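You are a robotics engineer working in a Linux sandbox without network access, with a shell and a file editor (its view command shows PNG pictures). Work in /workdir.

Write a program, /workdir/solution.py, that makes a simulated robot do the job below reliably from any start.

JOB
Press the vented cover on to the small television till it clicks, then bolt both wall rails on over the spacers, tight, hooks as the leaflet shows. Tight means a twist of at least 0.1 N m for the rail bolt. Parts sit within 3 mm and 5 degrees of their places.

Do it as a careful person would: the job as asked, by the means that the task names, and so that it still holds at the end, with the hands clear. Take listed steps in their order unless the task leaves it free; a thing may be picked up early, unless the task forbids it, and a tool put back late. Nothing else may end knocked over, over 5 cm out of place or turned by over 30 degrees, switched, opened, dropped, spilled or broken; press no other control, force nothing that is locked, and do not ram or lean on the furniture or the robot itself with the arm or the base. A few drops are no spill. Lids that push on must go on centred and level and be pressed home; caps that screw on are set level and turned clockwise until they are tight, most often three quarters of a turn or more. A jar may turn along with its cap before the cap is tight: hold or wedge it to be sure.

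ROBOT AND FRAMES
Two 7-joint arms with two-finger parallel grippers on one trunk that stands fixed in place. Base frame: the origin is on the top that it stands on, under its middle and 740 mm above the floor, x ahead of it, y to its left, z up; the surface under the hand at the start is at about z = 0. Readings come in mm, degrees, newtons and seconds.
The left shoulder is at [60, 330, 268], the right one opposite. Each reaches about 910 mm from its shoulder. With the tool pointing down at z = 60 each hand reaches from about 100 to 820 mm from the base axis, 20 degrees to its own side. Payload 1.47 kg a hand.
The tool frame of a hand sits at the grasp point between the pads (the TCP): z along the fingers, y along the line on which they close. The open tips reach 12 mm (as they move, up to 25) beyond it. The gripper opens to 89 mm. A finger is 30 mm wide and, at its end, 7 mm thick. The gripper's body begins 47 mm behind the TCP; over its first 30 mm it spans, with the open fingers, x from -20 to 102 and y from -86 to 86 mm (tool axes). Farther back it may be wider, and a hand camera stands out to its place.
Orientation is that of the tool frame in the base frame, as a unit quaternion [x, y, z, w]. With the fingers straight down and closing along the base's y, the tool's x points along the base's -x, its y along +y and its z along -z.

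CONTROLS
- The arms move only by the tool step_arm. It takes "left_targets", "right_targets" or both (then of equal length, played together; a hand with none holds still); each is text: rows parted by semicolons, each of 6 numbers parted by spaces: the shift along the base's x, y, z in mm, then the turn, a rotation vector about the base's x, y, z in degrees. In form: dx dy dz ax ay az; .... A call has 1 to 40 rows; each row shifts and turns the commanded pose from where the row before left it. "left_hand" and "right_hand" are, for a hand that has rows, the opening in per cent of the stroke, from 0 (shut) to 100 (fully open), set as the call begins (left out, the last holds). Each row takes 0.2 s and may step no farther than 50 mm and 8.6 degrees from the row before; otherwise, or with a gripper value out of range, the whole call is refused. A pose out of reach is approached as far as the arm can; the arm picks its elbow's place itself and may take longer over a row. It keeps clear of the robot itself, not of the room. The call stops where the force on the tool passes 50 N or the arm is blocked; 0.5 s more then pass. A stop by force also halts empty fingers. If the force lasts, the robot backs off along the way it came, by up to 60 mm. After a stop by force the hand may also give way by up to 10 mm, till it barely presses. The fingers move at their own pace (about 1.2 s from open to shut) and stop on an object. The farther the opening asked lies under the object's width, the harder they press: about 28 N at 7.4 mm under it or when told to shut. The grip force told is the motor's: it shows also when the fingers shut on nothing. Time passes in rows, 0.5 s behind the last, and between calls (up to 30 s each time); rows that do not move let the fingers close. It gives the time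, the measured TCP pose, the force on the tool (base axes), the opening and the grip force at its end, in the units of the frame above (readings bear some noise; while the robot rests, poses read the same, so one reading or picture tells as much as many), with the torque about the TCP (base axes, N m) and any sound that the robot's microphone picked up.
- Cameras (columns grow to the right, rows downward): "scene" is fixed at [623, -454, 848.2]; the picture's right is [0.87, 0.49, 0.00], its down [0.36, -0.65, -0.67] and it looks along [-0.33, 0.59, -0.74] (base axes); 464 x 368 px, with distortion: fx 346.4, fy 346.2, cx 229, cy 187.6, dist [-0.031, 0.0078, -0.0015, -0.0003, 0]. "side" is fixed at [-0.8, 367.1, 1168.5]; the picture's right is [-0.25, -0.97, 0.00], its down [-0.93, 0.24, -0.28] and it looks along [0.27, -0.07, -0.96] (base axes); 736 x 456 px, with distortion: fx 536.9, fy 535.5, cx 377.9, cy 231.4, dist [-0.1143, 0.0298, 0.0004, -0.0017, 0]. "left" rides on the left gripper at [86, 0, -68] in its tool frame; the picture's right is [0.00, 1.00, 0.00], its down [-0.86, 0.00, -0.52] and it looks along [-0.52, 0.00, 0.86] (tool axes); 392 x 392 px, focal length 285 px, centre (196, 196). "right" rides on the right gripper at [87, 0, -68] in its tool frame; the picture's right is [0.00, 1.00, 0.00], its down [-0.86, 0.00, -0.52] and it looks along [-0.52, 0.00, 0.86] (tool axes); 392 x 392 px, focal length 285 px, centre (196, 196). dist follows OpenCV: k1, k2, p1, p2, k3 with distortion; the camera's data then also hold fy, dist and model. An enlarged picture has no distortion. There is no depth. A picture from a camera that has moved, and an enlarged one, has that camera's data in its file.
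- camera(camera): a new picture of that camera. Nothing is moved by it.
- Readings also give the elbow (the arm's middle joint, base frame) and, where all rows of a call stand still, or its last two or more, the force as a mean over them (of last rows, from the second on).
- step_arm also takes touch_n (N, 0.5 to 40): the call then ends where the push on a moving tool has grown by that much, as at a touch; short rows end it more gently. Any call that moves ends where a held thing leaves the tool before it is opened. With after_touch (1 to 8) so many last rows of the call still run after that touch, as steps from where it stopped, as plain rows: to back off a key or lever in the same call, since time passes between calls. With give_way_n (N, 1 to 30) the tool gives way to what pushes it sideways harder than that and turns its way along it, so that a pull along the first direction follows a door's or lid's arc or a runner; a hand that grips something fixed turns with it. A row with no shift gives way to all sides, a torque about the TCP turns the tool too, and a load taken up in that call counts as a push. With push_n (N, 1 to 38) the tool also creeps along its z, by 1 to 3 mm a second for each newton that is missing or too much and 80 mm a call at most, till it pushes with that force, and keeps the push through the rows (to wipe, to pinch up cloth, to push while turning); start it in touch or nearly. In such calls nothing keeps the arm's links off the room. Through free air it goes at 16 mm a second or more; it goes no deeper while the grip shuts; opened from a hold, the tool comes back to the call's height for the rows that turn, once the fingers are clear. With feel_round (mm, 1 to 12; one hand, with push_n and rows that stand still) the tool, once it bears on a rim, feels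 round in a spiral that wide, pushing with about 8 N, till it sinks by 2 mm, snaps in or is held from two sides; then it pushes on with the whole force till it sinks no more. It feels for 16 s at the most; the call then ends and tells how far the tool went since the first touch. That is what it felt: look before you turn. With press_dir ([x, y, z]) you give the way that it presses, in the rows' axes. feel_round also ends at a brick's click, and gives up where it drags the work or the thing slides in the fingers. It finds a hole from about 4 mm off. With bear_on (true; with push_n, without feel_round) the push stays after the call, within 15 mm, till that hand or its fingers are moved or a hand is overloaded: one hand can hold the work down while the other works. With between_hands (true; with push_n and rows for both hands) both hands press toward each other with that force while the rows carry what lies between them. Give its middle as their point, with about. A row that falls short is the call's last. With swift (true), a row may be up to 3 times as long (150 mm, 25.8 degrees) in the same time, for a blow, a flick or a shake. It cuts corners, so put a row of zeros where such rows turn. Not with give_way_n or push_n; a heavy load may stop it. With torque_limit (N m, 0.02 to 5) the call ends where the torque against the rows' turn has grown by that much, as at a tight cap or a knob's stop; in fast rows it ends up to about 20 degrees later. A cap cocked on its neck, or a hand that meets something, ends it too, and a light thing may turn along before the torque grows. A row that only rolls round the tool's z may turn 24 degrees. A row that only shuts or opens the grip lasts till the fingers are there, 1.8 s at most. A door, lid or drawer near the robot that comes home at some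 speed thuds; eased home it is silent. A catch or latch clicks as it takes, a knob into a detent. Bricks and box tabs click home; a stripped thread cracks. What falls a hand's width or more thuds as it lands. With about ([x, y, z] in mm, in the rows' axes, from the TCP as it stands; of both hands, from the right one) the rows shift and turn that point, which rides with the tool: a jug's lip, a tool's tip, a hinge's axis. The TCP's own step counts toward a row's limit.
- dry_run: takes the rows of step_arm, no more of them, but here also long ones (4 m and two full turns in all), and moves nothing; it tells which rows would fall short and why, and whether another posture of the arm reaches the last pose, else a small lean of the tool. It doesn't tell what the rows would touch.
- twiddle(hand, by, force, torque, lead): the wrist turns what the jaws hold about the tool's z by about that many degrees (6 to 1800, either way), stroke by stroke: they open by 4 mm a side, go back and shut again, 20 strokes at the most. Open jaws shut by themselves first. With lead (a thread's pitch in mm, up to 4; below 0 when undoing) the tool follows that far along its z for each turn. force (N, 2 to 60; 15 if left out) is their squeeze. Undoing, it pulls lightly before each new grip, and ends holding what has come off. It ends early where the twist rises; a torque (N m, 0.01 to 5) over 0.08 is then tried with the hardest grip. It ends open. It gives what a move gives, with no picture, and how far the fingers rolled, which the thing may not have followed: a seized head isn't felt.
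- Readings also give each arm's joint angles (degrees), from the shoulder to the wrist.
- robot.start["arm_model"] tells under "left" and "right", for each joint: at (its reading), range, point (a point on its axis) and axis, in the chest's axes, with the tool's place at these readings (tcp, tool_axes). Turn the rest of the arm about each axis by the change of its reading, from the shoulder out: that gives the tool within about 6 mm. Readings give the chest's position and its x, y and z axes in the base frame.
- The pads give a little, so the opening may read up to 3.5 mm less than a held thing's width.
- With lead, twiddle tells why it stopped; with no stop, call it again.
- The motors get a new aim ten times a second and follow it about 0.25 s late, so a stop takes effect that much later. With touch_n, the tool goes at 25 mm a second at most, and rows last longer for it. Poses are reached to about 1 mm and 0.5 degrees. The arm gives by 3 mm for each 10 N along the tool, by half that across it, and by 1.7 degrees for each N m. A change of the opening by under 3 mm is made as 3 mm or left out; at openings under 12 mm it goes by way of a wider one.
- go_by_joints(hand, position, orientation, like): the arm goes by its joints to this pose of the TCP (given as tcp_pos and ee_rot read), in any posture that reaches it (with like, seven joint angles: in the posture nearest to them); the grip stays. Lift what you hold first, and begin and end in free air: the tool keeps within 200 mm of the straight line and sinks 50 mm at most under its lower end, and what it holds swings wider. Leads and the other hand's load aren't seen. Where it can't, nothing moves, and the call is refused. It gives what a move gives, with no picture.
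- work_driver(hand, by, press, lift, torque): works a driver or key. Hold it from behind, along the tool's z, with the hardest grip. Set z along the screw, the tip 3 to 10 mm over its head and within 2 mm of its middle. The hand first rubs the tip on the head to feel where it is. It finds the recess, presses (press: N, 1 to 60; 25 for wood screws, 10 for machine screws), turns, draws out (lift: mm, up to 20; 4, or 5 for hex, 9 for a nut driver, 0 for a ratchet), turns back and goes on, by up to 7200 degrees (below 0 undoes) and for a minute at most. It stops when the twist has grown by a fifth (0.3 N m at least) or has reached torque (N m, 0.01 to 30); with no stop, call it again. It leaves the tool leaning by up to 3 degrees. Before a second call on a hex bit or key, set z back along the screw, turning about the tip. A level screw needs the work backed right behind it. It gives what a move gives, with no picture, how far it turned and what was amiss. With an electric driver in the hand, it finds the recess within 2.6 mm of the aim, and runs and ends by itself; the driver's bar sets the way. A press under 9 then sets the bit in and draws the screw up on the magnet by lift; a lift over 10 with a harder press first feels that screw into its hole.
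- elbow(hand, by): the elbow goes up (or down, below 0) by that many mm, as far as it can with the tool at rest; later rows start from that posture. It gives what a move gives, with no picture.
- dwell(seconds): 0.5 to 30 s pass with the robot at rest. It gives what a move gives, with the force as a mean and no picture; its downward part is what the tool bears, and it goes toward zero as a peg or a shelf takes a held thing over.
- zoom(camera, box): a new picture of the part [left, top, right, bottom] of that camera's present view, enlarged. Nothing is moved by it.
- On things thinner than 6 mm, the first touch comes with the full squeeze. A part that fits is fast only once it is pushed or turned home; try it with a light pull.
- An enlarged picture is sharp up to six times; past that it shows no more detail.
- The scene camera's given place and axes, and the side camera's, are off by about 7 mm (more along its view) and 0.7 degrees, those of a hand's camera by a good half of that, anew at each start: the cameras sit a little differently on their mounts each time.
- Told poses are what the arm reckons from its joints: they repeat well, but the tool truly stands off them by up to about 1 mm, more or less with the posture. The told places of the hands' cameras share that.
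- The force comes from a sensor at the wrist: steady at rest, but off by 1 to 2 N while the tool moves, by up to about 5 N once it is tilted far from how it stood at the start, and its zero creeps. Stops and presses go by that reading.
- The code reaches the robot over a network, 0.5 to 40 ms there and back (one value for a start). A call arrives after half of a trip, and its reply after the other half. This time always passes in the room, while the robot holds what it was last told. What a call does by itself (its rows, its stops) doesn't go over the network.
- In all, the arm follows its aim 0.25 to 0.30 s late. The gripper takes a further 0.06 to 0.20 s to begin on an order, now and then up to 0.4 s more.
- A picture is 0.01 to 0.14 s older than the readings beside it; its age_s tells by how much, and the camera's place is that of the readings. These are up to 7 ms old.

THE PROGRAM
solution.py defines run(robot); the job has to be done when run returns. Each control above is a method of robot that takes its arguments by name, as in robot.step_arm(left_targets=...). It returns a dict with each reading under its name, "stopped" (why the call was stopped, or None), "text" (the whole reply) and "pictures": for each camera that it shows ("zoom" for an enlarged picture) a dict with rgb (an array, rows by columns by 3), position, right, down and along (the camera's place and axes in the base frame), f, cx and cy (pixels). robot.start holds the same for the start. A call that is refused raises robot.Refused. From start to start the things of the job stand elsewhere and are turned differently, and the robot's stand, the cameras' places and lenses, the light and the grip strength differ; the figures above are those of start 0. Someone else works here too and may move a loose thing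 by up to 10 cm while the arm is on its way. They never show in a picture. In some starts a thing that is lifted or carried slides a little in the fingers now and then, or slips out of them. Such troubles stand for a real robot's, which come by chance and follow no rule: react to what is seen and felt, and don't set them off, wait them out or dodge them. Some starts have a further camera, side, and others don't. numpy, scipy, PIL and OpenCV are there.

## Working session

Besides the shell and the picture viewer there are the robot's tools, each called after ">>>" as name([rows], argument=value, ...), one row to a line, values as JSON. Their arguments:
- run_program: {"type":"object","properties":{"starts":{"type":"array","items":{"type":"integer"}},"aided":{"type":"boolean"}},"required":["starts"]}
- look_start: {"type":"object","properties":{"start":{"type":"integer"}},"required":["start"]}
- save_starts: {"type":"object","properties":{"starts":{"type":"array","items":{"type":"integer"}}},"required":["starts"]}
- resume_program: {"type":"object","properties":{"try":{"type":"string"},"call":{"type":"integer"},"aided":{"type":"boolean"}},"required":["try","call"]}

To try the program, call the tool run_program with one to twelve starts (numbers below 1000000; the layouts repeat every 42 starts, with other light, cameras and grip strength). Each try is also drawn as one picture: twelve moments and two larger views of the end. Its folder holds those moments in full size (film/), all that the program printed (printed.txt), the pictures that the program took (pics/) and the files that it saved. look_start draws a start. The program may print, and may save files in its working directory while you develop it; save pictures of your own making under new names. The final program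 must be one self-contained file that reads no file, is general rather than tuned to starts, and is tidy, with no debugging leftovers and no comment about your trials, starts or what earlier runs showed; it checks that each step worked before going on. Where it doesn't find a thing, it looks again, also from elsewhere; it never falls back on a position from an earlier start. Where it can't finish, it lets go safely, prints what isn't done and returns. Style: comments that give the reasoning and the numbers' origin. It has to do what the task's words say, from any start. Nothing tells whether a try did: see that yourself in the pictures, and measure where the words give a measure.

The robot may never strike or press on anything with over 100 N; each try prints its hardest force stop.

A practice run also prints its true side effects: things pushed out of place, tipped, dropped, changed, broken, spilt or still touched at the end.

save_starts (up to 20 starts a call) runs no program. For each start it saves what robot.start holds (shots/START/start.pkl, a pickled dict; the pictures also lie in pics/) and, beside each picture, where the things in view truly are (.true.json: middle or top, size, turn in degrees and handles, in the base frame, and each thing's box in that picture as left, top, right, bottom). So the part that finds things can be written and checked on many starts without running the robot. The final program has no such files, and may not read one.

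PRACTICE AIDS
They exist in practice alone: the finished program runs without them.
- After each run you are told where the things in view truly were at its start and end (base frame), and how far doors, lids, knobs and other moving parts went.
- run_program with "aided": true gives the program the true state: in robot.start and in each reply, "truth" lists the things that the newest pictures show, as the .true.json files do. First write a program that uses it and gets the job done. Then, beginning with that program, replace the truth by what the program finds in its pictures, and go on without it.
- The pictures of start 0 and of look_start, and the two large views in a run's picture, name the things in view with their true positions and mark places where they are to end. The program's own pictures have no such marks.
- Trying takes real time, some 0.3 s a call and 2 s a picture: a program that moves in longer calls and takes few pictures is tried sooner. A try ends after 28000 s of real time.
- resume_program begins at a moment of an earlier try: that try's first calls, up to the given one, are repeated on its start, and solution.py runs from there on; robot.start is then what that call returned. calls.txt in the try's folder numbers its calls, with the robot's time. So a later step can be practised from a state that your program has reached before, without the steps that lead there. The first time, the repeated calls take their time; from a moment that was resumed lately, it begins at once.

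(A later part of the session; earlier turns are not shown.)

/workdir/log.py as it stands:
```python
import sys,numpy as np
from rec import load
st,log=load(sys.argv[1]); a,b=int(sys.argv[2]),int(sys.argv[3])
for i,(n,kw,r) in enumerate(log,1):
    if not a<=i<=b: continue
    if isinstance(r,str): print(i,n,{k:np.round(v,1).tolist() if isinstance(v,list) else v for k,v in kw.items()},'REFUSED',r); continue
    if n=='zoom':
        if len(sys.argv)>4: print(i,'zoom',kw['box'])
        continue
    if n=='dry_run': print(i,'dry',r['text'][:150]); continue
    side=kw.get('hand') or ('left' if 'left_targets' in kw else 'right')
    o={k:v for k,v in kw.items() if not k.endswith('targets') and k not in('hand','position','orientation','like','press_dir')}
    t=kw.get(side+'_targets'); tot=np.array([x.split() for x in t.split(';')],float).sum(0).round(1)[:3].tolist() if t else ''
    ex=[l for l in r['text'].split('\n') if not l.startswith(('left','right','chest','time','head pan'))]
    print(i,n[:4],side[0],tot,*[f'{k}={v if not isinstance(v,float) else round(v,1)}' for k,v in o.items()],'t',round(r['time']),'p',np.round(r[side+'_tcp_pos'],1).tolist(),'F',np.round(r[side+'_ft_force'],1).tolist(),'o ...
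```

>>> run_program(starts=[194,195,196,197,198,199,200,201,202,203,204,223], aided=true)

```text
start 194: the program ran to its end; ended at 545 s after 439 calls; force stops 0; side effects: none; picture: runs/031_start194/film.png
truly, at the start (base frame, mm): rail spacer middle [433.0, 377.0, 7.0], turned -143.0 degrees; rail spacer middle [448.0, 279.0, 7.0], turned 154.0 degrees; rail spacer middle [474.0, 483.0, 7.0], turned 35.0 degrees; rail spacer middle [93.0, 121.0, 7.0], turned 95.0 degrees; short wall rail middle [295.0, -285.0, 13.0], turned -84.0 degrees; short wall rail middle [451.0, -466.0, 13.0], turned 28.0 degrees; vented cover middle [294.0, 391.0, 19.0], turned -93.0 degrees; rail bolt middle [228.0, -454.0, 13.0], turned -39.0 degrees; rail bolt middle [319.0, -508.0, 13.0], turned -76.0 degrees; rail bolt middle [181.0, -409.0, 13.0], turned -167.0 degrees; rail bolt middle [287.0, -370.0, 13.0], turned -131.0 degrees; small television middle [357.0, 10.0, 33.0], turned -90.0 degrees; leaflet middle [623.0, 17.0, 133.0], turned -90.0 degrees; electric cross screwdriver middle [604.0, -311.0, 159.0], turned -67.0 degrees; cross screwdriver middle [602.0, 383.0, 15.0], turned -72.0 degrees; way bar (green end pushed in: it drives in; red: o middle [600.0, -313.0, 108.0], slid to 5.0 (shut -5.0, open 5.0)
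truly, at the end (base frame, mm): rail spacer middle [300.0, 60.0, 62.0], turned 172.0 degrees; rail spacer middle [301.0, -41.0, 62.0], turned 109.0 degrees; rail spacer middle [400.0, 60.0, 62.0], turned -85.0 degrees; rail spacer middle [401.0, -40.0, 62.0], turned 109.0 degrees; short wall rail middle [350.0, 60.0, 82.0], turned -90.0 degrees; short wall rail middle [351.0, -40.0, 82.0], turned -90.0 degrees; vented cover middle [350.0, 10.0, 56.0], turned -90.0 degrees; rail bolt middle [400.0, -40.0, 62.0], turned 61.0 degrees; rail bolt middle [400.0, 60.0, 62.0], turned 148.0 degrees; rail bolt middle [300.0, 60.0, 62.0], turned 169.0 degrees
truly, parts that move: way bar (green end pushed in: it drives in; red: o slides from -5 (shut) to 5 (open) mm: 5 at the start, 5 to 5 on the way, 5 at the end; electric cross screwdriver shaft turns from 0 (shut) to 360 (open) degrees: -0 at the start, -7795.8 to -0 on the way, -7795.8 at the end
Done: the cover is on and both rails are bolted tight.
calls 398 cpu 26

start 195: the program ran to its end; ended at 549 s after 439 calls; force stops 0; side effects: none; picture: runs/031_start195/film.png
truly, at the start (base frame, mm): rail spacer middle [364.0, 415.0, 7.0], turned 23.0 degrees; rail spacer middle [312.0, 419.0, 7.0], turned 47.0 degrees; rail spacer middle [176.0, 304.0, 7.0], turned 9.0 degrees; rail spacer middle [465.0, 462.0, 7.0], turned -85.0 degrees; short wall rail middle [151.0, -209.0, 13.0], turned -103.0 degrees; short wall rail middle [296.0, -405.0, 13.0], turned 118.0 degrees; vented cover middle [239.0, 542.0, 19.0], turned -175.0 degrees; rail bolt middle [313.0, -244.0, 13.0], turned -108.0 degrees; rail bolt middle [484.0, -232.0, 13.0], turned -104.0 degrees; rail bolt middle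 [281.0, -183.0, 13.0], turned 127.0 degrees; rail bolt middle [520.0, -160.0, 13.0], turned 46.0 degrees; electric cross screwdriver middle [549.0, -249.0, 159.0], turned -92.0 degrees; small television middle [357.0, 110.0, 33.0], turned -90.0 degrees; way bar (green end pushed in: it drives in; red: o middle [545.0, -249.0, 108.0], slid to 5.0 (shut -5.0, open 5.0); leaflet middle [631.0, 110.0, 133.0], turned -90.0 degrees; electric cross screwdriver shaft middle [550.0, -249.0, 55.0], turned to 0.0 degrees (shut 0.0, open 360.0)
truly, at the end (base frame, mm): rail spacer middle [400.0, 61.0, 62.0], turned -37.0 degrees; rail spacer middle [299.0, 162.0, 62.0], turned -13.0 degrees; rail spacer middle [399.0, 160.0, 62.0], turned -52.0 degrees; rail spacer middle [300.0, 61.0, 62.0], turned -159.0 degrees; short wall rail middle [350.0, 61.0, 82.0], turned -90.0 degrees; short wall rail middle [350.0, 161.0, 82.0], turned -90.0 degrees; vented cover middle [349.0, 111.0, 56.0], turned -90.0 degrees; rail bolt middle [300.0, 161.0, 62.0], turned -136.0 degrees; rail bolt middle [299.0, 61.0, 62.0], turned -163.0 degrees; rail bolt middle [400.0, 161.0, 62.0], turned 81.0 degrees
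truly, parts that move: way bar (green end pushed in: it drives in; red: o slides from -5 (shut) to 5 (open) mm: 5 at the start, 5 to 5 on the way, 5 at the end; electric cross screwdriver shaft turns from 0 (shut) to 360 (open) degrees: 0 at the start, -7756.7 to 0 on the way, -7756.7 at the end
Done: the cover is on and both rails are bolted tight.
calls 398 cpu 30

start 196: the program ran to its end; ended at 588 s after 476 calls; force stops 0; side effects: none; picture: runs/031_start196/film.png
truly, at the start (base frame, mm): rail spacer middle [607.0, 555.0, 7.0], turned -40.0 degrees; rail spacer middle [490.0, 463.0, 7.0], turned 10.0 degrees; rail spacer middle [97.0, 205.0, 7.0], turned 134.0 degrees; rail spacer middle [402.0, 378.0, 7.0], turned 74.0 degrees; short wall rail middle [96.0, -19.0, 13.0], turned -178.0 degrees; short wall rail middle [255.0, -260.0, 13.0], turned 92.0 degrees; vented cover middle [207.0, 498.0, 19.0], turned 37.0 degrees; rail bolt middle [445.0, -206.0, 13.0], turned 99.0 degrees; rail bolt middle [410.0, -198.0, 13.0], turned -97.0 degrees; small television middle [357.0, 110.0, 33.0], turned -90.0 degrees; cross screwdriver middle [559.0, 489.0, 15.0], turned -91.0 degrees; leaflet middle [631.0, 110.0, 133.0], turned -90.0 degrees; electric cross screwdriver middle [556.0, -246.0, 159.0], turned -89.0 degrees; way bar (green end pushed in: it drives in; red: o middle [551.0, -246.0, 108.0], slid to 5.0 (shut -5.0, open 5.0); tool block middle [557.0, -246.0, 35.0], turned -89.0 degrees
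truly, at the end (base frame, mm): rail spacer middle [301.0, 60.0, 62.0], turned -130.0 degrees; rail spacer middle [400.0, 59.0, 62.0], turned -49.0 degrees; rail spacer middle [401.0, 160.0, 62.0], turned 169.0 degrees; rail spacer middle [301.0, 160.0, 62.0], turned 60.0 degrees; short wall rail middle [351.0, 160.0, 82.0], turned -90.0 degrees; short wall rail middle [351.0, 60.0, 82.0], turned -90.0 degrees; vented cover middle [350.0, 110.0, 56.0], turned -90.0 degrees; rail bolt middle [300.0, 60.0, 62.0], turned 70.0 degrees; rail bolt middle [400.0, 60.0, 62.0], turned -112.0 degrees; coin middle [170.0, 892.0, 209.0], turned -90.0 degrees; coin middle [120.0, 902.0, 209.0], turned -90.0 degrees
truly, parts that move: way bar (green end pushed in: it drives in; red: o slides from -5 (shut) to 5 (open) mm: 5 at the start, 5 to 5 on the way, 5 at the end; electric cross screwdriver shaft turns from 0 (shut) to 360 (open) degrees: 0 at the start, -7642 to 0 on the way, -7642 at the end
211 TROUBLE fit_rail (2, 3) the rail slipped out of the fingers
Done: the cover is on and both rails are bolted tight.
calls 434 cpu 34

start 197: the program ran to its end; ended at 561 s after 531 calls; force stops 0; side effects: none; picture: runs/031_start197/film.png
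truly, at the start (base frame, mm): rail spacer middle [295.0, 497.0, 7.0], turned 128.0 degrees; rail spacer middle [479.0, 673.0, 7.0], turned 31.0 degrees; rail spacer middle [249.0, 439.0, 7.0], turned -10.0 degrees; rail spacer middle [266.0, 543.0, 7.0], turned -80.0 degrees; short wall rail middle [180.0, -119.0, 13.0], turned -99.0 degrees; short wall rail middle [262.0, -193.0, 13.0], turned 91.0 degrees; vented cover middle [106.0, 528.0, 19.0], turned -175.0 degrees; rail bolt middle [401.0, -204.0, 13.0], turned -26.0 degrees; rail bolt middle [100.0, 57.0, 13.0], turned -102.0 degrees; rail bolt middle [75.0, -227.0, 13.0], turned 44.0 degrees; rail bolt middle [402.0, -261.0, 13.0], turned 49.0 degrees; electric cross screwdriver middle [494.0, -151.0, 159.0], turned -91.0 degrees; way bar (green end pushed in: it drives in; red: o middle [489.0, -151.0, 108.0], slid to 5.0 (shut -5.0, open 5.0); coin middle [120.0, 942.0, 209.0], turned -90.0 degrees; leaflet middle [581.0, 160.0, 133.0], turned -90.0 degrees; coin middle [70.0, 952.0, 209.0], turned -90.0 degrees
truly, at the end (base frame, mm): rail spacer middle [250.0, 210.0, 62.0], turned 68.0 degrees; rail spacer middle [251.0, 111.0, 62.0], turned -112.0 degrees; rail spacer middle [350.0, 210.0, 62.0], turned -11.0 degrees; rail spacer middle [351.0, 111.0, 62.0], turned -158.0 degrees; short wall rail middle [303.0, 111.0, 82.0], turned -90.0 degrees; short wall rail middle [300.0, 210.0, 82.0], turned -90.0 degrees; vented cover middle [300.0, 160.0, 56.0], turned -90.0 degrees; rail bolt middle [350.0, 110.0, 67.0], turned -15.0 degrees; coin middle [120.0, 942.0, 209.0], turned -90.0 degrees
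truly, parts that move: way bar (green end pushed in: it drives in; red: o slides from -5 (shut) to 5 (open) mm: 5 at the start, 5 to 5 on the way, 5 at the end; electric cross screwdriver shaft turns from 0 (shut) to 360 (open) degrees: 0 at the start, 0 to 0 on the way, 0 at the end
276 TROUBLE fit_bolt (0,) the bolt does not go into its hole
285 TROUBLE fit_bolt (0,) the part sat in the fingers so that it could not be brought to its place
354 TROUBLE fit_bolt (2,) the hand has no room at the bolt
418 TROUBLE tighten (0,) the driver is not where it was
428 TROUBLE tighten (0,) the driver is not where it was
437 TROUBLE tighten (0,) the driver is not where it was
446 TROUBLE tighten (0,) the driver is not where it was
455 TROUBLE tighten (0,) the driver is not where it was
464 TROUBLE tighten (0,) the driver is not where it was
473 TROUBLE tighten (0,) the driver is not where it was
482 TROUBLE tighten (0,) the driver is not where it was
Stopped, as the driver is not where it was. Not done: tighten bolt 1, tighten bolt 2, tighten bolt 3, tighten bolt 4, put the driver back
calls 486 cpu 43

start 198: the program ran to its end; ended at 572 s after 429 calls; force stops 0; side effects: none; picture: runs/031_start198/film.png
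truly, at the start (base frame, mm): rail spacer middle [419.0, 634.0, 7.0], turned 128.0 degrees; rail spacer middle [406.0, 731.0, 7.0], turned -121.0 degrees; rail spacer middle [415.0, 488.0, 7.0], turned 27.0 degrees; rail spacer middle [435.0, 541.0, 7.0], turned -87.0 degrees; short wall rail middle [296.0, -86.0, 13.0], turned -89.0 degrees; short wall rail middle [126.0, -153.0, 13.0], turned -160.0 degrees; vented cover middle [216.0, 637.0, 19.0], turned 99.0 degrees; rail bolt middle [422.0, -67.0, 13.0], turned -10.0 degrees; rail bolt middle [342.0, -150.0, 13.0], turned -11.0 degrees; electric cross screwdriver middle [477.0, -190.0, 159.0], turned -57.0 degrees; small television middle [357.0, 210.0, 33.0], turned -90.0 degrees; electric cross screwdriver shaft middle [477.0, -190.0, 55.0], turned to 0.0 degrees (shut 0.0, open 360.0); tool block middle [478.0, -189.0, 35.0], turned -57.0 degrees; leaflet middle [631.0, 210.0, 133.0], turned -90.0 degrees; cross screwdriver middle [552.0, 576.0, 15.0], turned -60.0 degrees
truly, at the end (base frame, mm): rail spacer middle [400.0, 160.0, 62.0], turned 82.0 degrees; rail spacer middle [300.0, 160.0, 62.0], turned 133.0 degrees; rail spacer middle [400.0, 260.0, 62.0], turned -19.0 degrees; short wall rail middle [351.0, 260.0, 82.0], turned -90.0 degrees; short wall rail middle [350.0, 160.0, 82.0], turned -90.0 degrees; vented cover middle [350.0, 210.0, 56.0], turned -90.0 degrees; rail bolt middle [300.0, 160.0, 62.0], turned 28.0 degrees; rail bolt middle [300.0, 260.0, 62.0], turned 177.0 degrees; rail bolt middle [400.0, 160.0, 62.0], turned -11.0 degrees; rail bolt middle [400.0, 260.0, 62.0], turned -75.0 degrees
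truly, parts that move: electric cross screwdriver shaft turns from 0 (shut) to 360 (open) degrees: 0 at the start, -7612.1 to 0 on the way, -7612.1 at the end; way bar (green end pushed in: it drives in; red: o slides from -5 (shut) to 5 (open) mm: 5 at the start, 5 to 5 on the way, 5 at the end
Done: the cover is on and both rails are bolted tight.
calls 388 cpu 26

start 199: the program ran to its end; ended at 617 s after 483 calls; force stops 0; side effects: none; picture: runs/031_start199/film.png
truly, at the start (base frame, mm): rail spacer middle [419.0, 725.0, 7.0], turned -71.0 degrees; rail spacer middle [350.0, 602.0, 7.0], turned 47.0 degrees; rail spacer middle [360.0, 562.0, 7.0], turned 38.0 degrees; rail spacer middle [372.0, 517.0, 7.0], turned -63.0 degrees; short wall rail middle [364.0, -93.0, 13.0], turned -88.0 degrees; short wall rail middle [429.0, -309.0, 13.0], turned 65.0 degrees; vented cover middle [175.0, 580.0, 19.0], turned -4.0 degrees; rail bolt middle [177.0, 16.0, 13.0], turned -158.0 degrees; rail bolt middle [178.0, -149.0, 13.0], turned -66.0 degrees; rail bolt middle [157.0, -57.0, 13.0], turned -62.0 degrees; rail bolt middle [394.0, -143.0, 13.0], turned -116.0 degrees; electric cross screwdriver middle [606.0, -121.0, 159.0], turned -102.0 degrees; leaflet middle [631.0, 210.0, 133.0], turned -90.0 degrees; coin middle [120.0, 1002.0, 209.0], turned -90.0 degrees; small television middle [357.0, 210.0, 33.0], turned -90.0 degrees; way bar (green end pushed in: it drives in; red: o middle [602.0, -120.0, 108.0], slid to 5.0 (shut -5.0, open 5.0)
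truly, at the end (base frame, mm): rail spacer middle [300.0, 160.0, 62.0], turned -176.0 degrees; rail spacer middle [401.0, 159.0, 62.0], turned -74.0 degrees; rail spacer middle [300.0, 260.0, 62.0], turned -23.0 degrees; rail spacer middle [401.0, 260.0, 62.0], turned -49.0 degrees; short wall rail middle [351.0, 260.0, 82.0], turned -90.0 degrees; short wall rail middle [352.0, 159.0, 82.0], turned -90.0 degrees; vented cover middle [350.0, 210.0, 56.0], turned -90.0 degrees; rail bolt middle [400.0, 260.0, 62.0], turned -61.0 degrees; rail bolt middle [400.0, 160.0, 62.0], turned -63.0 degrees; rail bolt middle [300.0, 260.0, 62.0], turned -48.0 degrees; rail bolt middle [300.0, 160.0, 62.0], turned 122.0 degrees
truly, parts that move: way bar (green end pushed in: it drives in; red: o slides from -5 (shut) to 5 (open) mm: 5 at the start, 5 to 5 on the way, 5 at the end; electric cross screwdriver shaft turns from 0 (shut) to 360 (open) degrees: 0 at the start, -7567.9 to 0 on the way, -7567.9 at the end
Done: the cover is on and both rails are bolted tight.
calls 442 cpu 37

start 200: the program ran to its end; ended at 537 s after 433 calls; force stops 0; side effects: none; picture: runs/031_start200/film.png
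truly, at the start (base frame, mm): rail spacer middle [367.0, 527.0, 7.0], turned -120.0 degrees; rail spacer middle [284.0, 522.0, 7.0], turned -53.0 degrees; rail spacer middle [139.0, 236.0, 7.0], turned 13.0 degrees; rail spacer middle [418.0, 346.0, 7.0], turned -170.0 degrees; short wall rail middle [333.0, -267.0, 13.0], turned -89.0 degrees; short wall rail middle [299.0, -352.0, 13.0], turned 89.0 degrees; vented cover middle [300.0, 361.0, 19.0], turned -87.0 degrees; rail bolt middle [295.0, -476.0, 13.0], turned -111.0 degrees; rail bolt middle [188.0, -278.0, 13.0], turned -99.0 degrees; rail bolt middle [325.0, -471.0, 13.0], turned 167.0 degrees; rail bolt middle [171.0, -474.0, 13.0], turned -152.0 degrees; electric cross screwdriver middle [508.0, -355.0, 159.0], turned -73.0 degrees; way bar (green end pushed in: it drives in; red: o middle [503.0, -357.0, 108.0], slid to 5.0 (shut -5.0, open 5.0); small television middle [357.0, 10.0, 33.0], turned -90.0 degrees; cross screwdriver middle [538.0, 396.0, 15.0], turned -77.0 degrees; electric cross screwdriver shaft middle [508.0, -355.0, 55.0], turned to 0.0 degrees (shut 0.0, open 360.0)
truly, at the end (base frame, mm): rail spacer middle [300.0, 60.0, 62.0], turned 149.0 degrees; rail spacer middle [400.0, 59.0, 62.0], turned -129.0 degrees; rail spacer middle [400.0, -41.0, 62.0], turned 28.0 degrees; rail spacer middle [300.0, -41.0, 62.0], turned 100.0 degrees; short wall rail middle [349.0, 59.0, 82.0], turned -90.0 degrees; short wall rail middle [350.0, -41.0, 82.0], turned -90.0 degrees; vented cover middle [350.0, 9.0, 56.0], turned -90.0 degrees; rail bolt middle [400.0, -41.0, 62.0], turned -116.0 degrees; rail bolt middle [400.0, 59.0, 62.0], turned -161.0 degrees; rail bolt middle [300.0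, -41.0, 62.0], turned -116.0 degrees; coin middle [170.0, 792.0, 209.0], turned -90.0 degrees; coin middle [120.0, 802.0, 209.0], turned -90.0 degrees
truly, parts that move: way bar (green end pushed in: it drives in; red: o slides from -5 (shut) to 5 (open) mm: 5 at the start, 5 to 5 on the way, 5 at the end; electric cross screwdriver shaft turns from 0 (shut) to 360 (open) degrees: 0 at the start, -7638.9 to 0 on the way, -7638.9 at the end
Done: the cover is on and both rails are bolted tight.
calls 392 cpu 26

start 201: the program ran to its end; ended at 562 s after 454 calls; force stops 0; side effects: none; picture: runs/031_start201/film.png
truly, at the start (base frame, mm): rail spacer middle [447.0, 200.0, 7.0], turned -123.0 degrees; rail spacer middle [415.0, 109.0, 7.0], turned -19.0 degrees; rail spacer middle [402.0, 267.0, 7.0], turned 109.0 degrees; rail spacer middle [173.0, -30.0, 7.0], turned -81.0 degrees; short wall rail middle [311.0, -480.0, 13.0], turned 101.0 degrees; short wall rail middle [336.0, -562.0, 13.0], turned 89.0 degrees; vented cover middle [225.0, 164.0, 19.0], turned 31.0 degrees; rail bolt middle [518.0, -659.0, 13.0], turned -32.0 degrees; rail bolt middle [394.0, -671.0, 13.0], turned -57.0 degrees; rail bolt middle [179.0, -445.0, 13.0], turned -21.0 degrees; rail bolt middle [161.0, -611.0, 13.0], turned -76.0 degrees; leaflet middle [628.0, -218.0, 133.0], turned -91.0 degrees; small television middle [357.0, -190.0, 33.0], turned -90.0 degrees; cross screwdriver middle [525.0, 206.0, 15.0], turned -83.0 degrees
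truly, at the end (base frame, mm): rail spacer middle [300.0, -240.0, 62.0], turned 116.0 degrees; rail spacer middle [400.0, -240.0, 62.0], turned -125.0 degrees; rail spacer middle [301.0, -139.0, 62.0], turned 79.0 degrees; rail spacer middle [401.0, -140.0, 62.0], turned -170.0 degrees; short wall rail middle [351.0, -240.0, 82.0], turned -90.0 degrees; short wall rail middle [351.0, -139.0, 82.0], turned -90.0 degrees; vented cover middle [350.0, -190.0, 56.0], turned -90.0 degrees; rail bolt middle [300.0, -239.0, 62.0], turned -78.0 degrees; rail bolt middle [400.0, -240.0, 62.0], turned -82.0 degrees; rail bolt middle [400.0, -140.0, 62.0], turned 78.0 degrees
truly, parts that move: way bar (green end pushed in: it drives in; red: o slides from -5 (shut) to 5 (open) mm: 5 at the start, 5 to 5 on the way, 5 at the end; electric cross screwdriver shaft turns from 0 (shut) to 360 (open) degrees: 0 at the start, -7669.2 to 0 on the way, -7669.1 at the end
Done: the cover is on and both rails are bolted tight.
calls 413 cpu 32

start 202: the program ran to its end; ended at 612 s after 491 calls; force stops 0; side effects: none; picture: runs/031_start202/film.png
truly, at the start (base frame, mm): rail spacer middle [391.0, 642.0, 7.0], turned 163.0 degrees; rail spacer middle [560.0, 369.0, 7.0], turned -94.0 degrees; rail spacer middle [442.0, 478.0, 7.0], turned 47.0 degrees; rail spacer middle [165.0, 240.0, 7.0], turned -138.0 degrees; short wall rail middle [296.0, -180.0, 13.0], turned -91.0 degrees; short wall rail middle [397.0, -417.0, 13.0], turned 89.0 degrees; vented cover middle [213.0, 469.0, 19.0], turned -163.0 degrees; rail bolt middle [115.0, -233.0, 13.0], turned -72.0 degrees; rail bolt middle [228.0, -359.0, 13.0], turned -162.0 degrees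; rail bolt middle [152.0, -200.0, 13.0], turned 11.0 degrees; rail bolt middle [163.0, -239.0, 13.0], turned -54.0 degrees; electric cross screwdriver middle [549.0, -208.0, 159.0], turned -101.0 degrees; way bar (green end pushed in: it drives in; red: o middle [544.0, -207.0, 108.0], slid to 5.0 (shut -5.0, open 5.0); leaflet middle [631.0, 110.0, 133.0], turned -90.0 degrees; electric cross screwdriver shaft middle [549.0, -208.0, 55.0], turned to 0.0 degrees (shut 0.0, open 360.0); cross screwdriver middle [499.0, 491.0, 15.0], turned -84.0 degrees
truly, at the end (base frame, mm): rail spacer middle [401.0, 59.0, 62.0], turned 117.0 degrees; rail spacer middle [301.0, 60.0, 62.0], turned -139.0 degrees; rail spacer middle [299.0, 160.0, 62.0], turned -14.0 degrees; rail spacer middle [400.0, 160.0, 62.0], turned -125.0 degrees; short wall rail middle [350.0, 159.0, 82.0], turned -90.0 degrees; short wall rail middle [351.0, 59.0, 82.0], turned -90.0 degrees; vented cover middle [350.0, 110.0, 56.0], turned -90.0 degrees; rail bolt middle [300.0, 60.0, 62.0], turned -85.0 degrees; rail bolt middle [400.0, 160.0, 62.0], turned -80.0 degrees; coin middle [170.0, 892.0, 209.0], turned -90.0 degrees; coin middle [120.0, 902.0, 209.0], turned -90.0 degrees
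truly, parts that move: way bar (green end pushed in: it drives in; red: o slides from -5 (shut) to 5 (open) mm: 5 at the start, 5 to 5 on the way, 5 at the end; electric cross screwdriver shaft turns from 0 (shut) to 360 (open) degrees: 0 at the start, -7630.5 to 0 on the way, -7630.5 at the end
315 TROUBLE fit_bolt (2,) the slot for the bolt is not where it was
338 TROUBLE fit_bolt (2,) the slot for the bolt is not where it was
Done: the cover is on and both rails are bolted tight.
calls 446 cpu 30

start 203: the program ran to its end; ended at 594 s after 467 calls; force stops 0; side effects: none; picture: runs/031_start203/film.png
truly, at the start (base frame, mm): rail spacer middle [456.0, 676.0, 7.0], turned 13.0 degrees; rail spacer middle [475.0, 765.0, 7.0], turned 67.0 degrees; rail spacer middle [420.0, 488.0, 7.0], turned -97.0 degrees; rail spacer middle [465.0, 499.0, 7.0], turned -7.0 degrees; short wall rail middle [184.0, -167.0, 13.0], turned -69.0 degrees; short wall rail middle [140.0, 110.0, 13.0], turned -168.0 degrees; vented cover middle [286.0, 599.0, 19.0], turned -156.0 degrees; rail bolt middle [327.0, -279.0, 13.0], turned -69.0 degrees; rail bolt middle [372.0, -132.0, 13.0], turned 43.0 degrees; rail bolt middle [455.0, -213.0, 13.0], turned -58.0 degrees; rail bolt middle [374.0, -289.0, 13.0], turned -36.0 degrees; electric cross screwdriver middle [463.0, -132.0, 159.0], turned -99.0 degrees; way bar (green end pushed in: it drives in; red: o middle [459.0, -131.0, 108.0], slid to 5.0 (shut -5.0, open 5.0); electric cross screwdriver shaft middle [464.0, -132.0, 55.0], turned to 0.0 degrees (shut 0.0, open 360.0); tool block middle [464.0, -132.0, 35.0], turned -99.0 degrees; small television middle [357.0, 210.0, 33.0], turned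 -90.0 degrees
truly, at the end (base frame, mm): rail spacer middle [401.0, 159.0, 62.0], turned -78.0 degrees; rail spacer middle [301.0, 159.0, 62.0], turned -24.0 degrees; rail spacer middle [400.0, 259.0, 62.0], turned -81.0 degrees; rail spacer middle [300.0, 259.0, 62.0], turned -53.0 degrees; short wall rail middle [351.0, 159.0, 82.0], turned -90.0 degrees; short wall rail middle [349.0, 258.0, 82.0], turned -90.0 degrees; vented cover middle [350.0, 209.0, 56.0], turned -90.0 degrees; rail bolt middle [300.0, 259.0, 62.0], turned -158.0 degrees; rail bolt middle [400.0, 259.0, 62.0], turned -29.0 degrees; rail bolt middle [400.0, 159.0, 62.0], turned -42.0 degrees; rail bolt middle [300.0, 159.0, 62.0], turned -23.0 degrees
truly, parts that move: way bar (green end pushed in: it drives in; red: o slides from -5 (shut) to 5 (open) mm: 5 at the start, 5 to 5 on the way, 5 at the end; electric cross screwdriver shaft turns from 0 (shut) to 360 (open) degrees: 0 at the start, -7807.6 to 0 on the way, -7807.6 at the end
Done: the cover is on and both rails are bolted tight.
calls 426 cpu 27

start 204: the program ran to its end; ended at 550 s after 440 calls; force stops 0; side effects: none; picture: runs/031_start204/film.png
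truly, at the start (base frame, mm): rail spacer middle [466.0, 368.0, 7.0], turned 48.0 degrees; rail spacer middle [154.0, 51.0, 7.0], turned -139.0 degrees; rail spacer middle [451.0, 320.0, 7.0], turned -122.0 degrees; rail spacer middle [437.0, 197.0, 7.0], turned 100.0 degrees; short wall rail middle [315.0, -488.0, 13.0], turned -88.0 degrees; short wall rail middle [269.0, -554.0, 13.0], turned 90.0 degrees; vented cover middle [270.0, 226.0, 19.0], turned -50.0 degrees; rail bolt middle [82.0, -593.0, 13.0], turned -150.0 degrees; rail bolt middle [226.0, -648.0, 13.0], turned -71.0 degrees; rail bolt middle [155.0, -432.0, 13.0], turned -170.0 degrees; rail bolt middle [422.0, -535.0, 13.0], turned -179.0 degrees; cross screwdriver middle [549.0, 146.0, 15.0], turned -63.0 degrees; small television middle [357.0, -190.0, 33.0], turned -90.0 degrees; leaflet middle [631.0, -190.0, 133.0], turned -90.0 degrees
truly, at the end (base frame, mm): rail spacer middle [301.0, -142.0, 62.0], turned 171.0 degrees; rail spacer middle [301.0, -241.0, 62.0], turned 9.0 degrees; short wall rail middle [352.0, -241.0, 82.0], turned -90.0 degrees; short wall rail middle [350.0, -142.0, 82.0], turned -90.0 degrees; vented cover middle [350.0, -191.0, 56.0], turned -90.0 degrees; rail bolt middle [301.0, -141.0, 62.0], turned -59.0 degrees; rail bolt middle [400.0, -241.0, 62.0], turned -100.0 degrees; rail bolt middle [401.0, -141.0, 62.0], turned 159.0 degrees; rail bolt middle [300.0, -241.0, 62.0], turned 155.0 degrees
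truly, parts that move: way bar (green end pushed in: it drives in; red: o slides from -5 (shut) to 5 (open) mm: 5 at the start, 5 to 5 on the way, 5 at the end; electric cross screwdriver shaft turns from 0 (shut) to 360 (open) degrees: 0 at the start, -7768.1 to 0 on the way, -7768.1 at the end
Done: the cover is on and both rails are bolted tight.
calls 399 cpu 29

start 223: the program ran to its end; ended at 581 s after 448 calls; force stops 0; side effects: none; picture: runs/031_start223/film.png
truly, at the start (base frame, mm): rail spacer middle [435.0, 286.0, 7.0], turned -32.0 degrees; rail spacer middle [181.0, 79.0, 7.0], turned 59.0 degrees; rail spacer middle [415.0, 94.0, 7.0], turned 151.0 degrees; rail spacer middle [301.0, 88.0, 7.0], turned 1.0 degrees; short wall rail middle [332.0, -477.0, 13.0], turned -89.0 degrees; short wall rail middle [80.0, -507.0, 13.0], turned -167.0 degrees; vented cover middle [280.0, 246.0, 19.0], turned -128.0 degrees; rail bolt middle [427.0, -528.0, 13.0], turned 42.0 degrees; rail bolt middle [478.0, -484.0, 13.0], turned -119.0 degrees; rail bolt middle [481.0, -565.0, 13.0], turned -53.0 degrees; rail bolt middle [469.0, -605.0, 13.0], turned -139.0 degrees; leaflet middle [631.0, -190.0, 133.0], turned -90.0 degrees; cross screwdriver middle [547.0, 159.0, 15.0], turned -81.0 degrees; small television middle [357.0, -190.0, 33.0], turned -90.0 degrees; electric cross screwdriver middle [555.0, -490.0, 159.0], turned -75.0 degrees
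truly, at the end (base frame, mm): rail spacer middle [400.0, -240.0, 62.0], turned -95.0 degrees; rail spacer middle [400.0, -140.0, 62.0], turned -1.0 degrees; rail spacer middle [301.0, -240.0, 62.0], turned 149.0 degrees; rail spacer middle [300.0, -141.0, 62.0], turned -29.0 degrees; short wall rail middle [350.0, -141.0, 82.0], turned -90.0 degrees; short wall rail middle [350.0, -240.0, 82.0], turned -90.0 degrees; vented cover middle [350.0, -190.0, 56.0], turned -90.0 degrees; rail bolt middle [300.0, -140.0, 62.0], turned 89.0 degrees; rail bolt middle [400.0, -140.0, 62.0], turned -12.0 degrees; rail bolt middle [400.0, -240.0, 62.0], turned -7.0 degrees; rail bolt middle [300.0, -240.0, 62.0], turned -121.0 degrees
truly, parts that move: way bar (green end pushed in: it drives in; red: o slides from -5 (shut) to 5 (open) mm: 5 at the start, 5 to 5 on the way, 5 at the end; electric cross screwdriver shaft turns from 0 (shut) to 360 (open) degrees: 0 at the start, -7669.3 to 0 on the way, -7669.3 at the end
Done: the cover is on and both rails are bolted tight.
calls 407 cpu 32
```

```bash
cd /workdir; awk '$1>=255 && $1<=440' runs/031_start197/notes.txt | grep -v -E "ring|bore" | cut -c1-170 | grep -v truth | head -90; python3 log.py runs/031_start197 410 430 z | cut -c1-160
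```

```text
258 grip bolt left 10.8 [-0.2 -0.4 -0.3] 0
259 in hand bolt 0 [-0.3 -0.1  0. ] 0.0 0.8
259 peek bolt off(tool) [ 0.2 -0.2  0. ] tilt 1 0.3 yaw 
261 in hand bolt 1 [-0.   0.1  0.6] 0.3 1.0
261 peek bolt off(tool) [-0.2 -0.7 -1.6] tilt 0 0.3 yaw 
264 in hand bolt 1 [0.  0.1 6.8] -0.2 0.93
264 peek bolt off(tool) [ 0.3  0.1 -0.2] tilt 0 0.3 yaw 
265   slot 0.7 1.0 [-0.2  0.8]
269 bolt touch 8.5 [0.5 0.2]
275 bolt touch 2 8.7
276 bolt felt 8.5
276 TROUBLE fit_bolt (0,) the bolt does not go into its hole
281 in hand bolt 1 [ 0.  -0.1  0.3] -3.3 0.96
281 peek bolt off(tool) [-0.9  0.2 -0.1] tilt 3 0.1 yaw 
285 TROUBLE fit_bolt (0,) the part sat in the fingers so that it could not be brought to its place
290 measure bolt 0.81 [0.5 0.2 0. ]
293 measure bolt 0.69 [ 0. -0.  0.]
296 grip bolt left 10.8 [ 0.1 -0.1  0.2] 0
297 in hand bolt 0 [ 0.5 -0.   0. ] 0.0 0.91
297 peek bolt off(tool) [ 0.3 -0.3  0. ] tilt 1 0.0 yaw 
299 in hand bolt 1 [-0.  0. -0.] -0.1 0.93
299 peek bolt off(tool) [ 0.2 -0.2  0.6] tilt 1 0.0 yaw 
302 in hand bolt 1 [0.  0.  0.1] -0.1 0.88
302 peek bolt off(tool) [ 0.3  0.3 -0. ] tilt 1 0.2 yaw 
303   slot 0.85 0.79 [ 1.7 -0. ]
309 bolt touch 2.3 [0.7 1.6]
312 mark 0 bolt [-0.5  0.6]
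316 measure bolt 0.74 [0.7 0.7 0. ]
319 measure bolt 0.69 [ 0. -0.  0.]
323 grip bolt left 10.8 [ 0.2 -0.8  0.6] 0
324 in hand bolt 0 [-0.6 -0.   0. ] 0.0 0.73
324 peek bolt off(tool) [ 0.7 -0.3  0. ] tilt 2 0.2 yaw 
326 in hand bolt 1 [ 0.  -0.1 -0.1] -0.5 0.73
326 peek bolt off(tool) [ 0.3 -0.2  0.6] tilt 2 0.2 yaw 
329 in hand bolt 1 [ 0. -0. -0.] -0.2 0.64
329 peek bolt off(tool) [ 0.1 -0.3  0. ] tilt 2 0.2 yaw 
330   slot 0.85 0.86 [ 1.7 -1.6]
336 bolt touch 15.2 [0.6 0.9]
342 bolt touch 2 2.7
345 mark 1 bolt [-0.5  0.3]
353 measure bolt 1.0 [0.3 0.6 0. ]
354 TROUBLE fit_bolt (2,) the hand has no room at the bolt
359 measure bolt 0.66 [-1.6  0.7  0. ]
362 measure bolt 0.64 [-0.2  0.4  0. ]
369 grip bolt right 10.8 [0.3 0.4 0.1] 10
370 in hand bolt 0 [-0.7  0.   0. ] 0.0 0.93
370 peek bolt off(tool) [ 0.6 -0.2 -0.1] tilt 1 0.3 yaw 
372 in hand bolt 1 [-0. -0. -0.] -0.4 0.95
372 peek bolt off(tool) [ 0.4 -0.3  0.3] tilt 1 0.2 yaw 
375 in hand bolt 1 [ 0.  -0.  -0.1] -0.3 0.98
375 peek bolt off(tool) [ 0.1  0.3 -0. ] tilt 1 0.3 yaw 
376   slot 0.85 1.0 [-0.2 -0. ]
378 bolt touch 0.0 [0.1 0.3]
381 mark 2 bolt [0.1 0.2]
385 measure bolt 0.65 [-0.3 -1.8  0. ]
388 measure bolt 0.64 [-0.3 -0.3  0. ]
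395 grip bolt right 10.8 [-0.1  0.2 -0. ] 30
396 in hand bolt 0 [-1.6  0.   0. ] 0.0 0.93
396 peek bolt off(tool) [ 0.7  0.1 -0.4] tilt 1 0.2 yaw 
398 in hand bolt 1 [ 0.   0.1 -0.4] 2.1 0.77
398 peek bolt off(tool) [ 0.7 -0.4 -0.9] tilt 1 0.1 yaw 
401 in hand bolt 1 [ 0.  -0.1  0. ] -0.7 0.96
401 peek bolt off(tool) [ 0.5 -0.1 -0.8] tilt 1 0.3 yaw 
403   slot 1.0 1.0 [ 0.4 -0.5]
406 bolt touch -0.2 [-0.8  0.6]
409 mark 3 bolt [ 0.3 -0.5]
418 measure driver 0 None
418 TROUBLE tighten (0,) the driver is not where it was
425 survey left [264. -87. 436.] {'cover': 0, 'spacer': 0, 'rail': 0, 'bolt': 0, 'driver': 1, 'bolt block': 1, 'other': 4}
428 measure driver 0 None
428 TROUBLE tighten (0,) the driver is not where it was
434 survey left [263. -86. 437.] {'cover': 0, 'spacer': 0, 'rail': 0, 'bolt': 0, 'driver': 1, 'bolt block': 1, 'other': 4}
437 measure driver 0 None
437 TROUBLE tighten (0,) the driver is not where it was
410 go_b r  t 474 p [470.2, -23.4, 338.3] F [0.3, -0.3, 0.5] o 13.5
411 go_b r  t 476 p [404.2, -273.9, 449.9] F [0.3, -0.3, 0.2] o 13.5
412 go_b r  t 478 p [310.5, -492.0, 453.8] F [-0.1, -0.3, 0.1] o 13.5
413 go_b r  t 480 p [124.1, -571.6, 449.7] F [0.0, -0.4, 0.1] o 13.5
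414 go_b l  t 482 p [308.3, 496.0, 453.6] F [-0.2, 0.6, 0.2] o 14.3
415 go_b l  t 484 p [406.0, 286.7, 450.7] F [0.5, 0.3, 0.2] o 14.3
416 go_b l  t 485 p [516.1, 92.9, 412.3] F [-0.1, 0.2, 0.0] o 14.3
417 go_b l  t 486 p [493.4, -150.9, 295.4] F [0.3, 0.3, -0.1] o 14.3
418 zoom [111, 114, 271, 274]
419 go_b l  t 489 p [383.0, -147.5, 404.1] F [0.2, 0.4, 0.2] o 14.3
420 go_b l  t 490 p [263.0, -86.4, 436.4] F [-0.2, 0.6, 0.4] o 14.3
421 step l [0.0, 0.0, 0.0] left_hand=100.0 t 492 p [263.7, -86.8, 436.1] F [0.5, 0.5, 0.5] o 88.8
422 zoom [0, 0, 196, 196]
423 zoom [196, 0, 392, 196]
424 zoom [0, 196, 196, 392]
425 zoom [196, 196, 392, 392]
426 go_b l  t 496 p [382.1, -147.8, 404.7] F [0.3, 0.6, 0.3] o 88.8
427 go_b l  t 498 p [492.9, -151.8, 296.3] F [0.3, -0.3, 0.3] o 88.8
428 zoom [110, 114, 268, 272]
429 go_b l  t 500 p [382.7, -148.1, 404.6] F [0.0, 0.6, 0.2] o 88.8
430 go_b l  t 502 p [263.3, -86.2, 436.9] F [0.4, 0.3, 0.5] o 88.8
```

```bash
cd /workdir && awk '$1>=305 && $1<=365' runs/031_start202/notes.txt | grep -v -E "bore" | cut -c1-170 | grep -v truth; python3 rec.py runs/031_start197 4 1.0 "[268,269,270,271,278,279,280,418,428,437]"; cp v/a.png v/b.png;  python3 rec.py runs/031_start202 4 1.0 "[313,314,315,336,337,338]+list(range(357,364))"
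```

```text
308 grip bolt right 10.9 [0.2 0.7 0.2] 40
309 in hand bolt 0 [-0.4 -0.2  0. ] 0.0 0.73
309 peek bolt off(tool) [-0.3  0.1 -0.3] tilt 1 0.1 yaw 
311 in hand bolt 1 [-0.  -0.   0.2] 0.2 0.71
311 peek bolt off(tool) [-0.5  0.1 -0.1] tilt 1 0.1 yaw 
314 in hand bolt 1 [-0.   0.1  1.2] 0.8 0.64
314 peek bolt off(tool) [-0.9  0.2 -0.5] tilt 1 0.0 yaw 
315   slot 0.48 0.36 [1.6 2.4]
315 TROUBLE fit_bolt (2,) the slot for the bolt is not where it was
328   ring 1.0 1.75
328 mark 0 bolt [0.4 0.1]
329   ring 0.9 2.05
329 mark 1 bolt [-0.   0.7]
330   slot 1.0 1.0 [ 0.5 -0.5]
330 mark 2 rail [-0.8 -0.6]
331   slot 1.0 0.93 [ 0.6 -0.9]
331 mark 3 rail [-0.6  0.5]
331 again 0.69 4 [-0.4  0.3  0. ] -0.5
337 in hand bolt 1 [ 0.  -0.   0.8] 0.8 0.7
337 peek bolt off(tool) [-1.  -0.1 -0.3] tilt 1 0.1 yaw 
338   slot 0.46 0.54 [-3.9 -0.1]
338 TROUBLE fit_bolt (2,) the slot for the bolt is not where it was
350   ring 1.0 1.7
350 mark 0 bolt [-0.3  0.6]
351   ring 0.9 2.05
351 mark 1 bolt [-0.8  0.4]
352   slot 1.0 1.0 [ 0.5 -0.5]
352 mark 2 rail [-0.7 -0.1]
353   slot 1.0 0.93 [ 0.6 -0.9]
353 mark 3 rail [-0.6  0. ]
353 again 0.68 4 [ 0.3 -0.4  0. ] -0.0
359 in hand bolt 1 [ 0.  -0.   0.6] 0.8 0.71
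359 peek bolt off(tool) [-0.5 -0.2 -0.7] tilt 1 0.0 yaw 
360   slot 0.63 0.68 [ 0.8 -0.2]
362 bolt touch -0.1 [-0.  -1.3]
365   ring 0.88 1.95
365 mark 2 bolt [ 0.7 -1. ]
3
6
```

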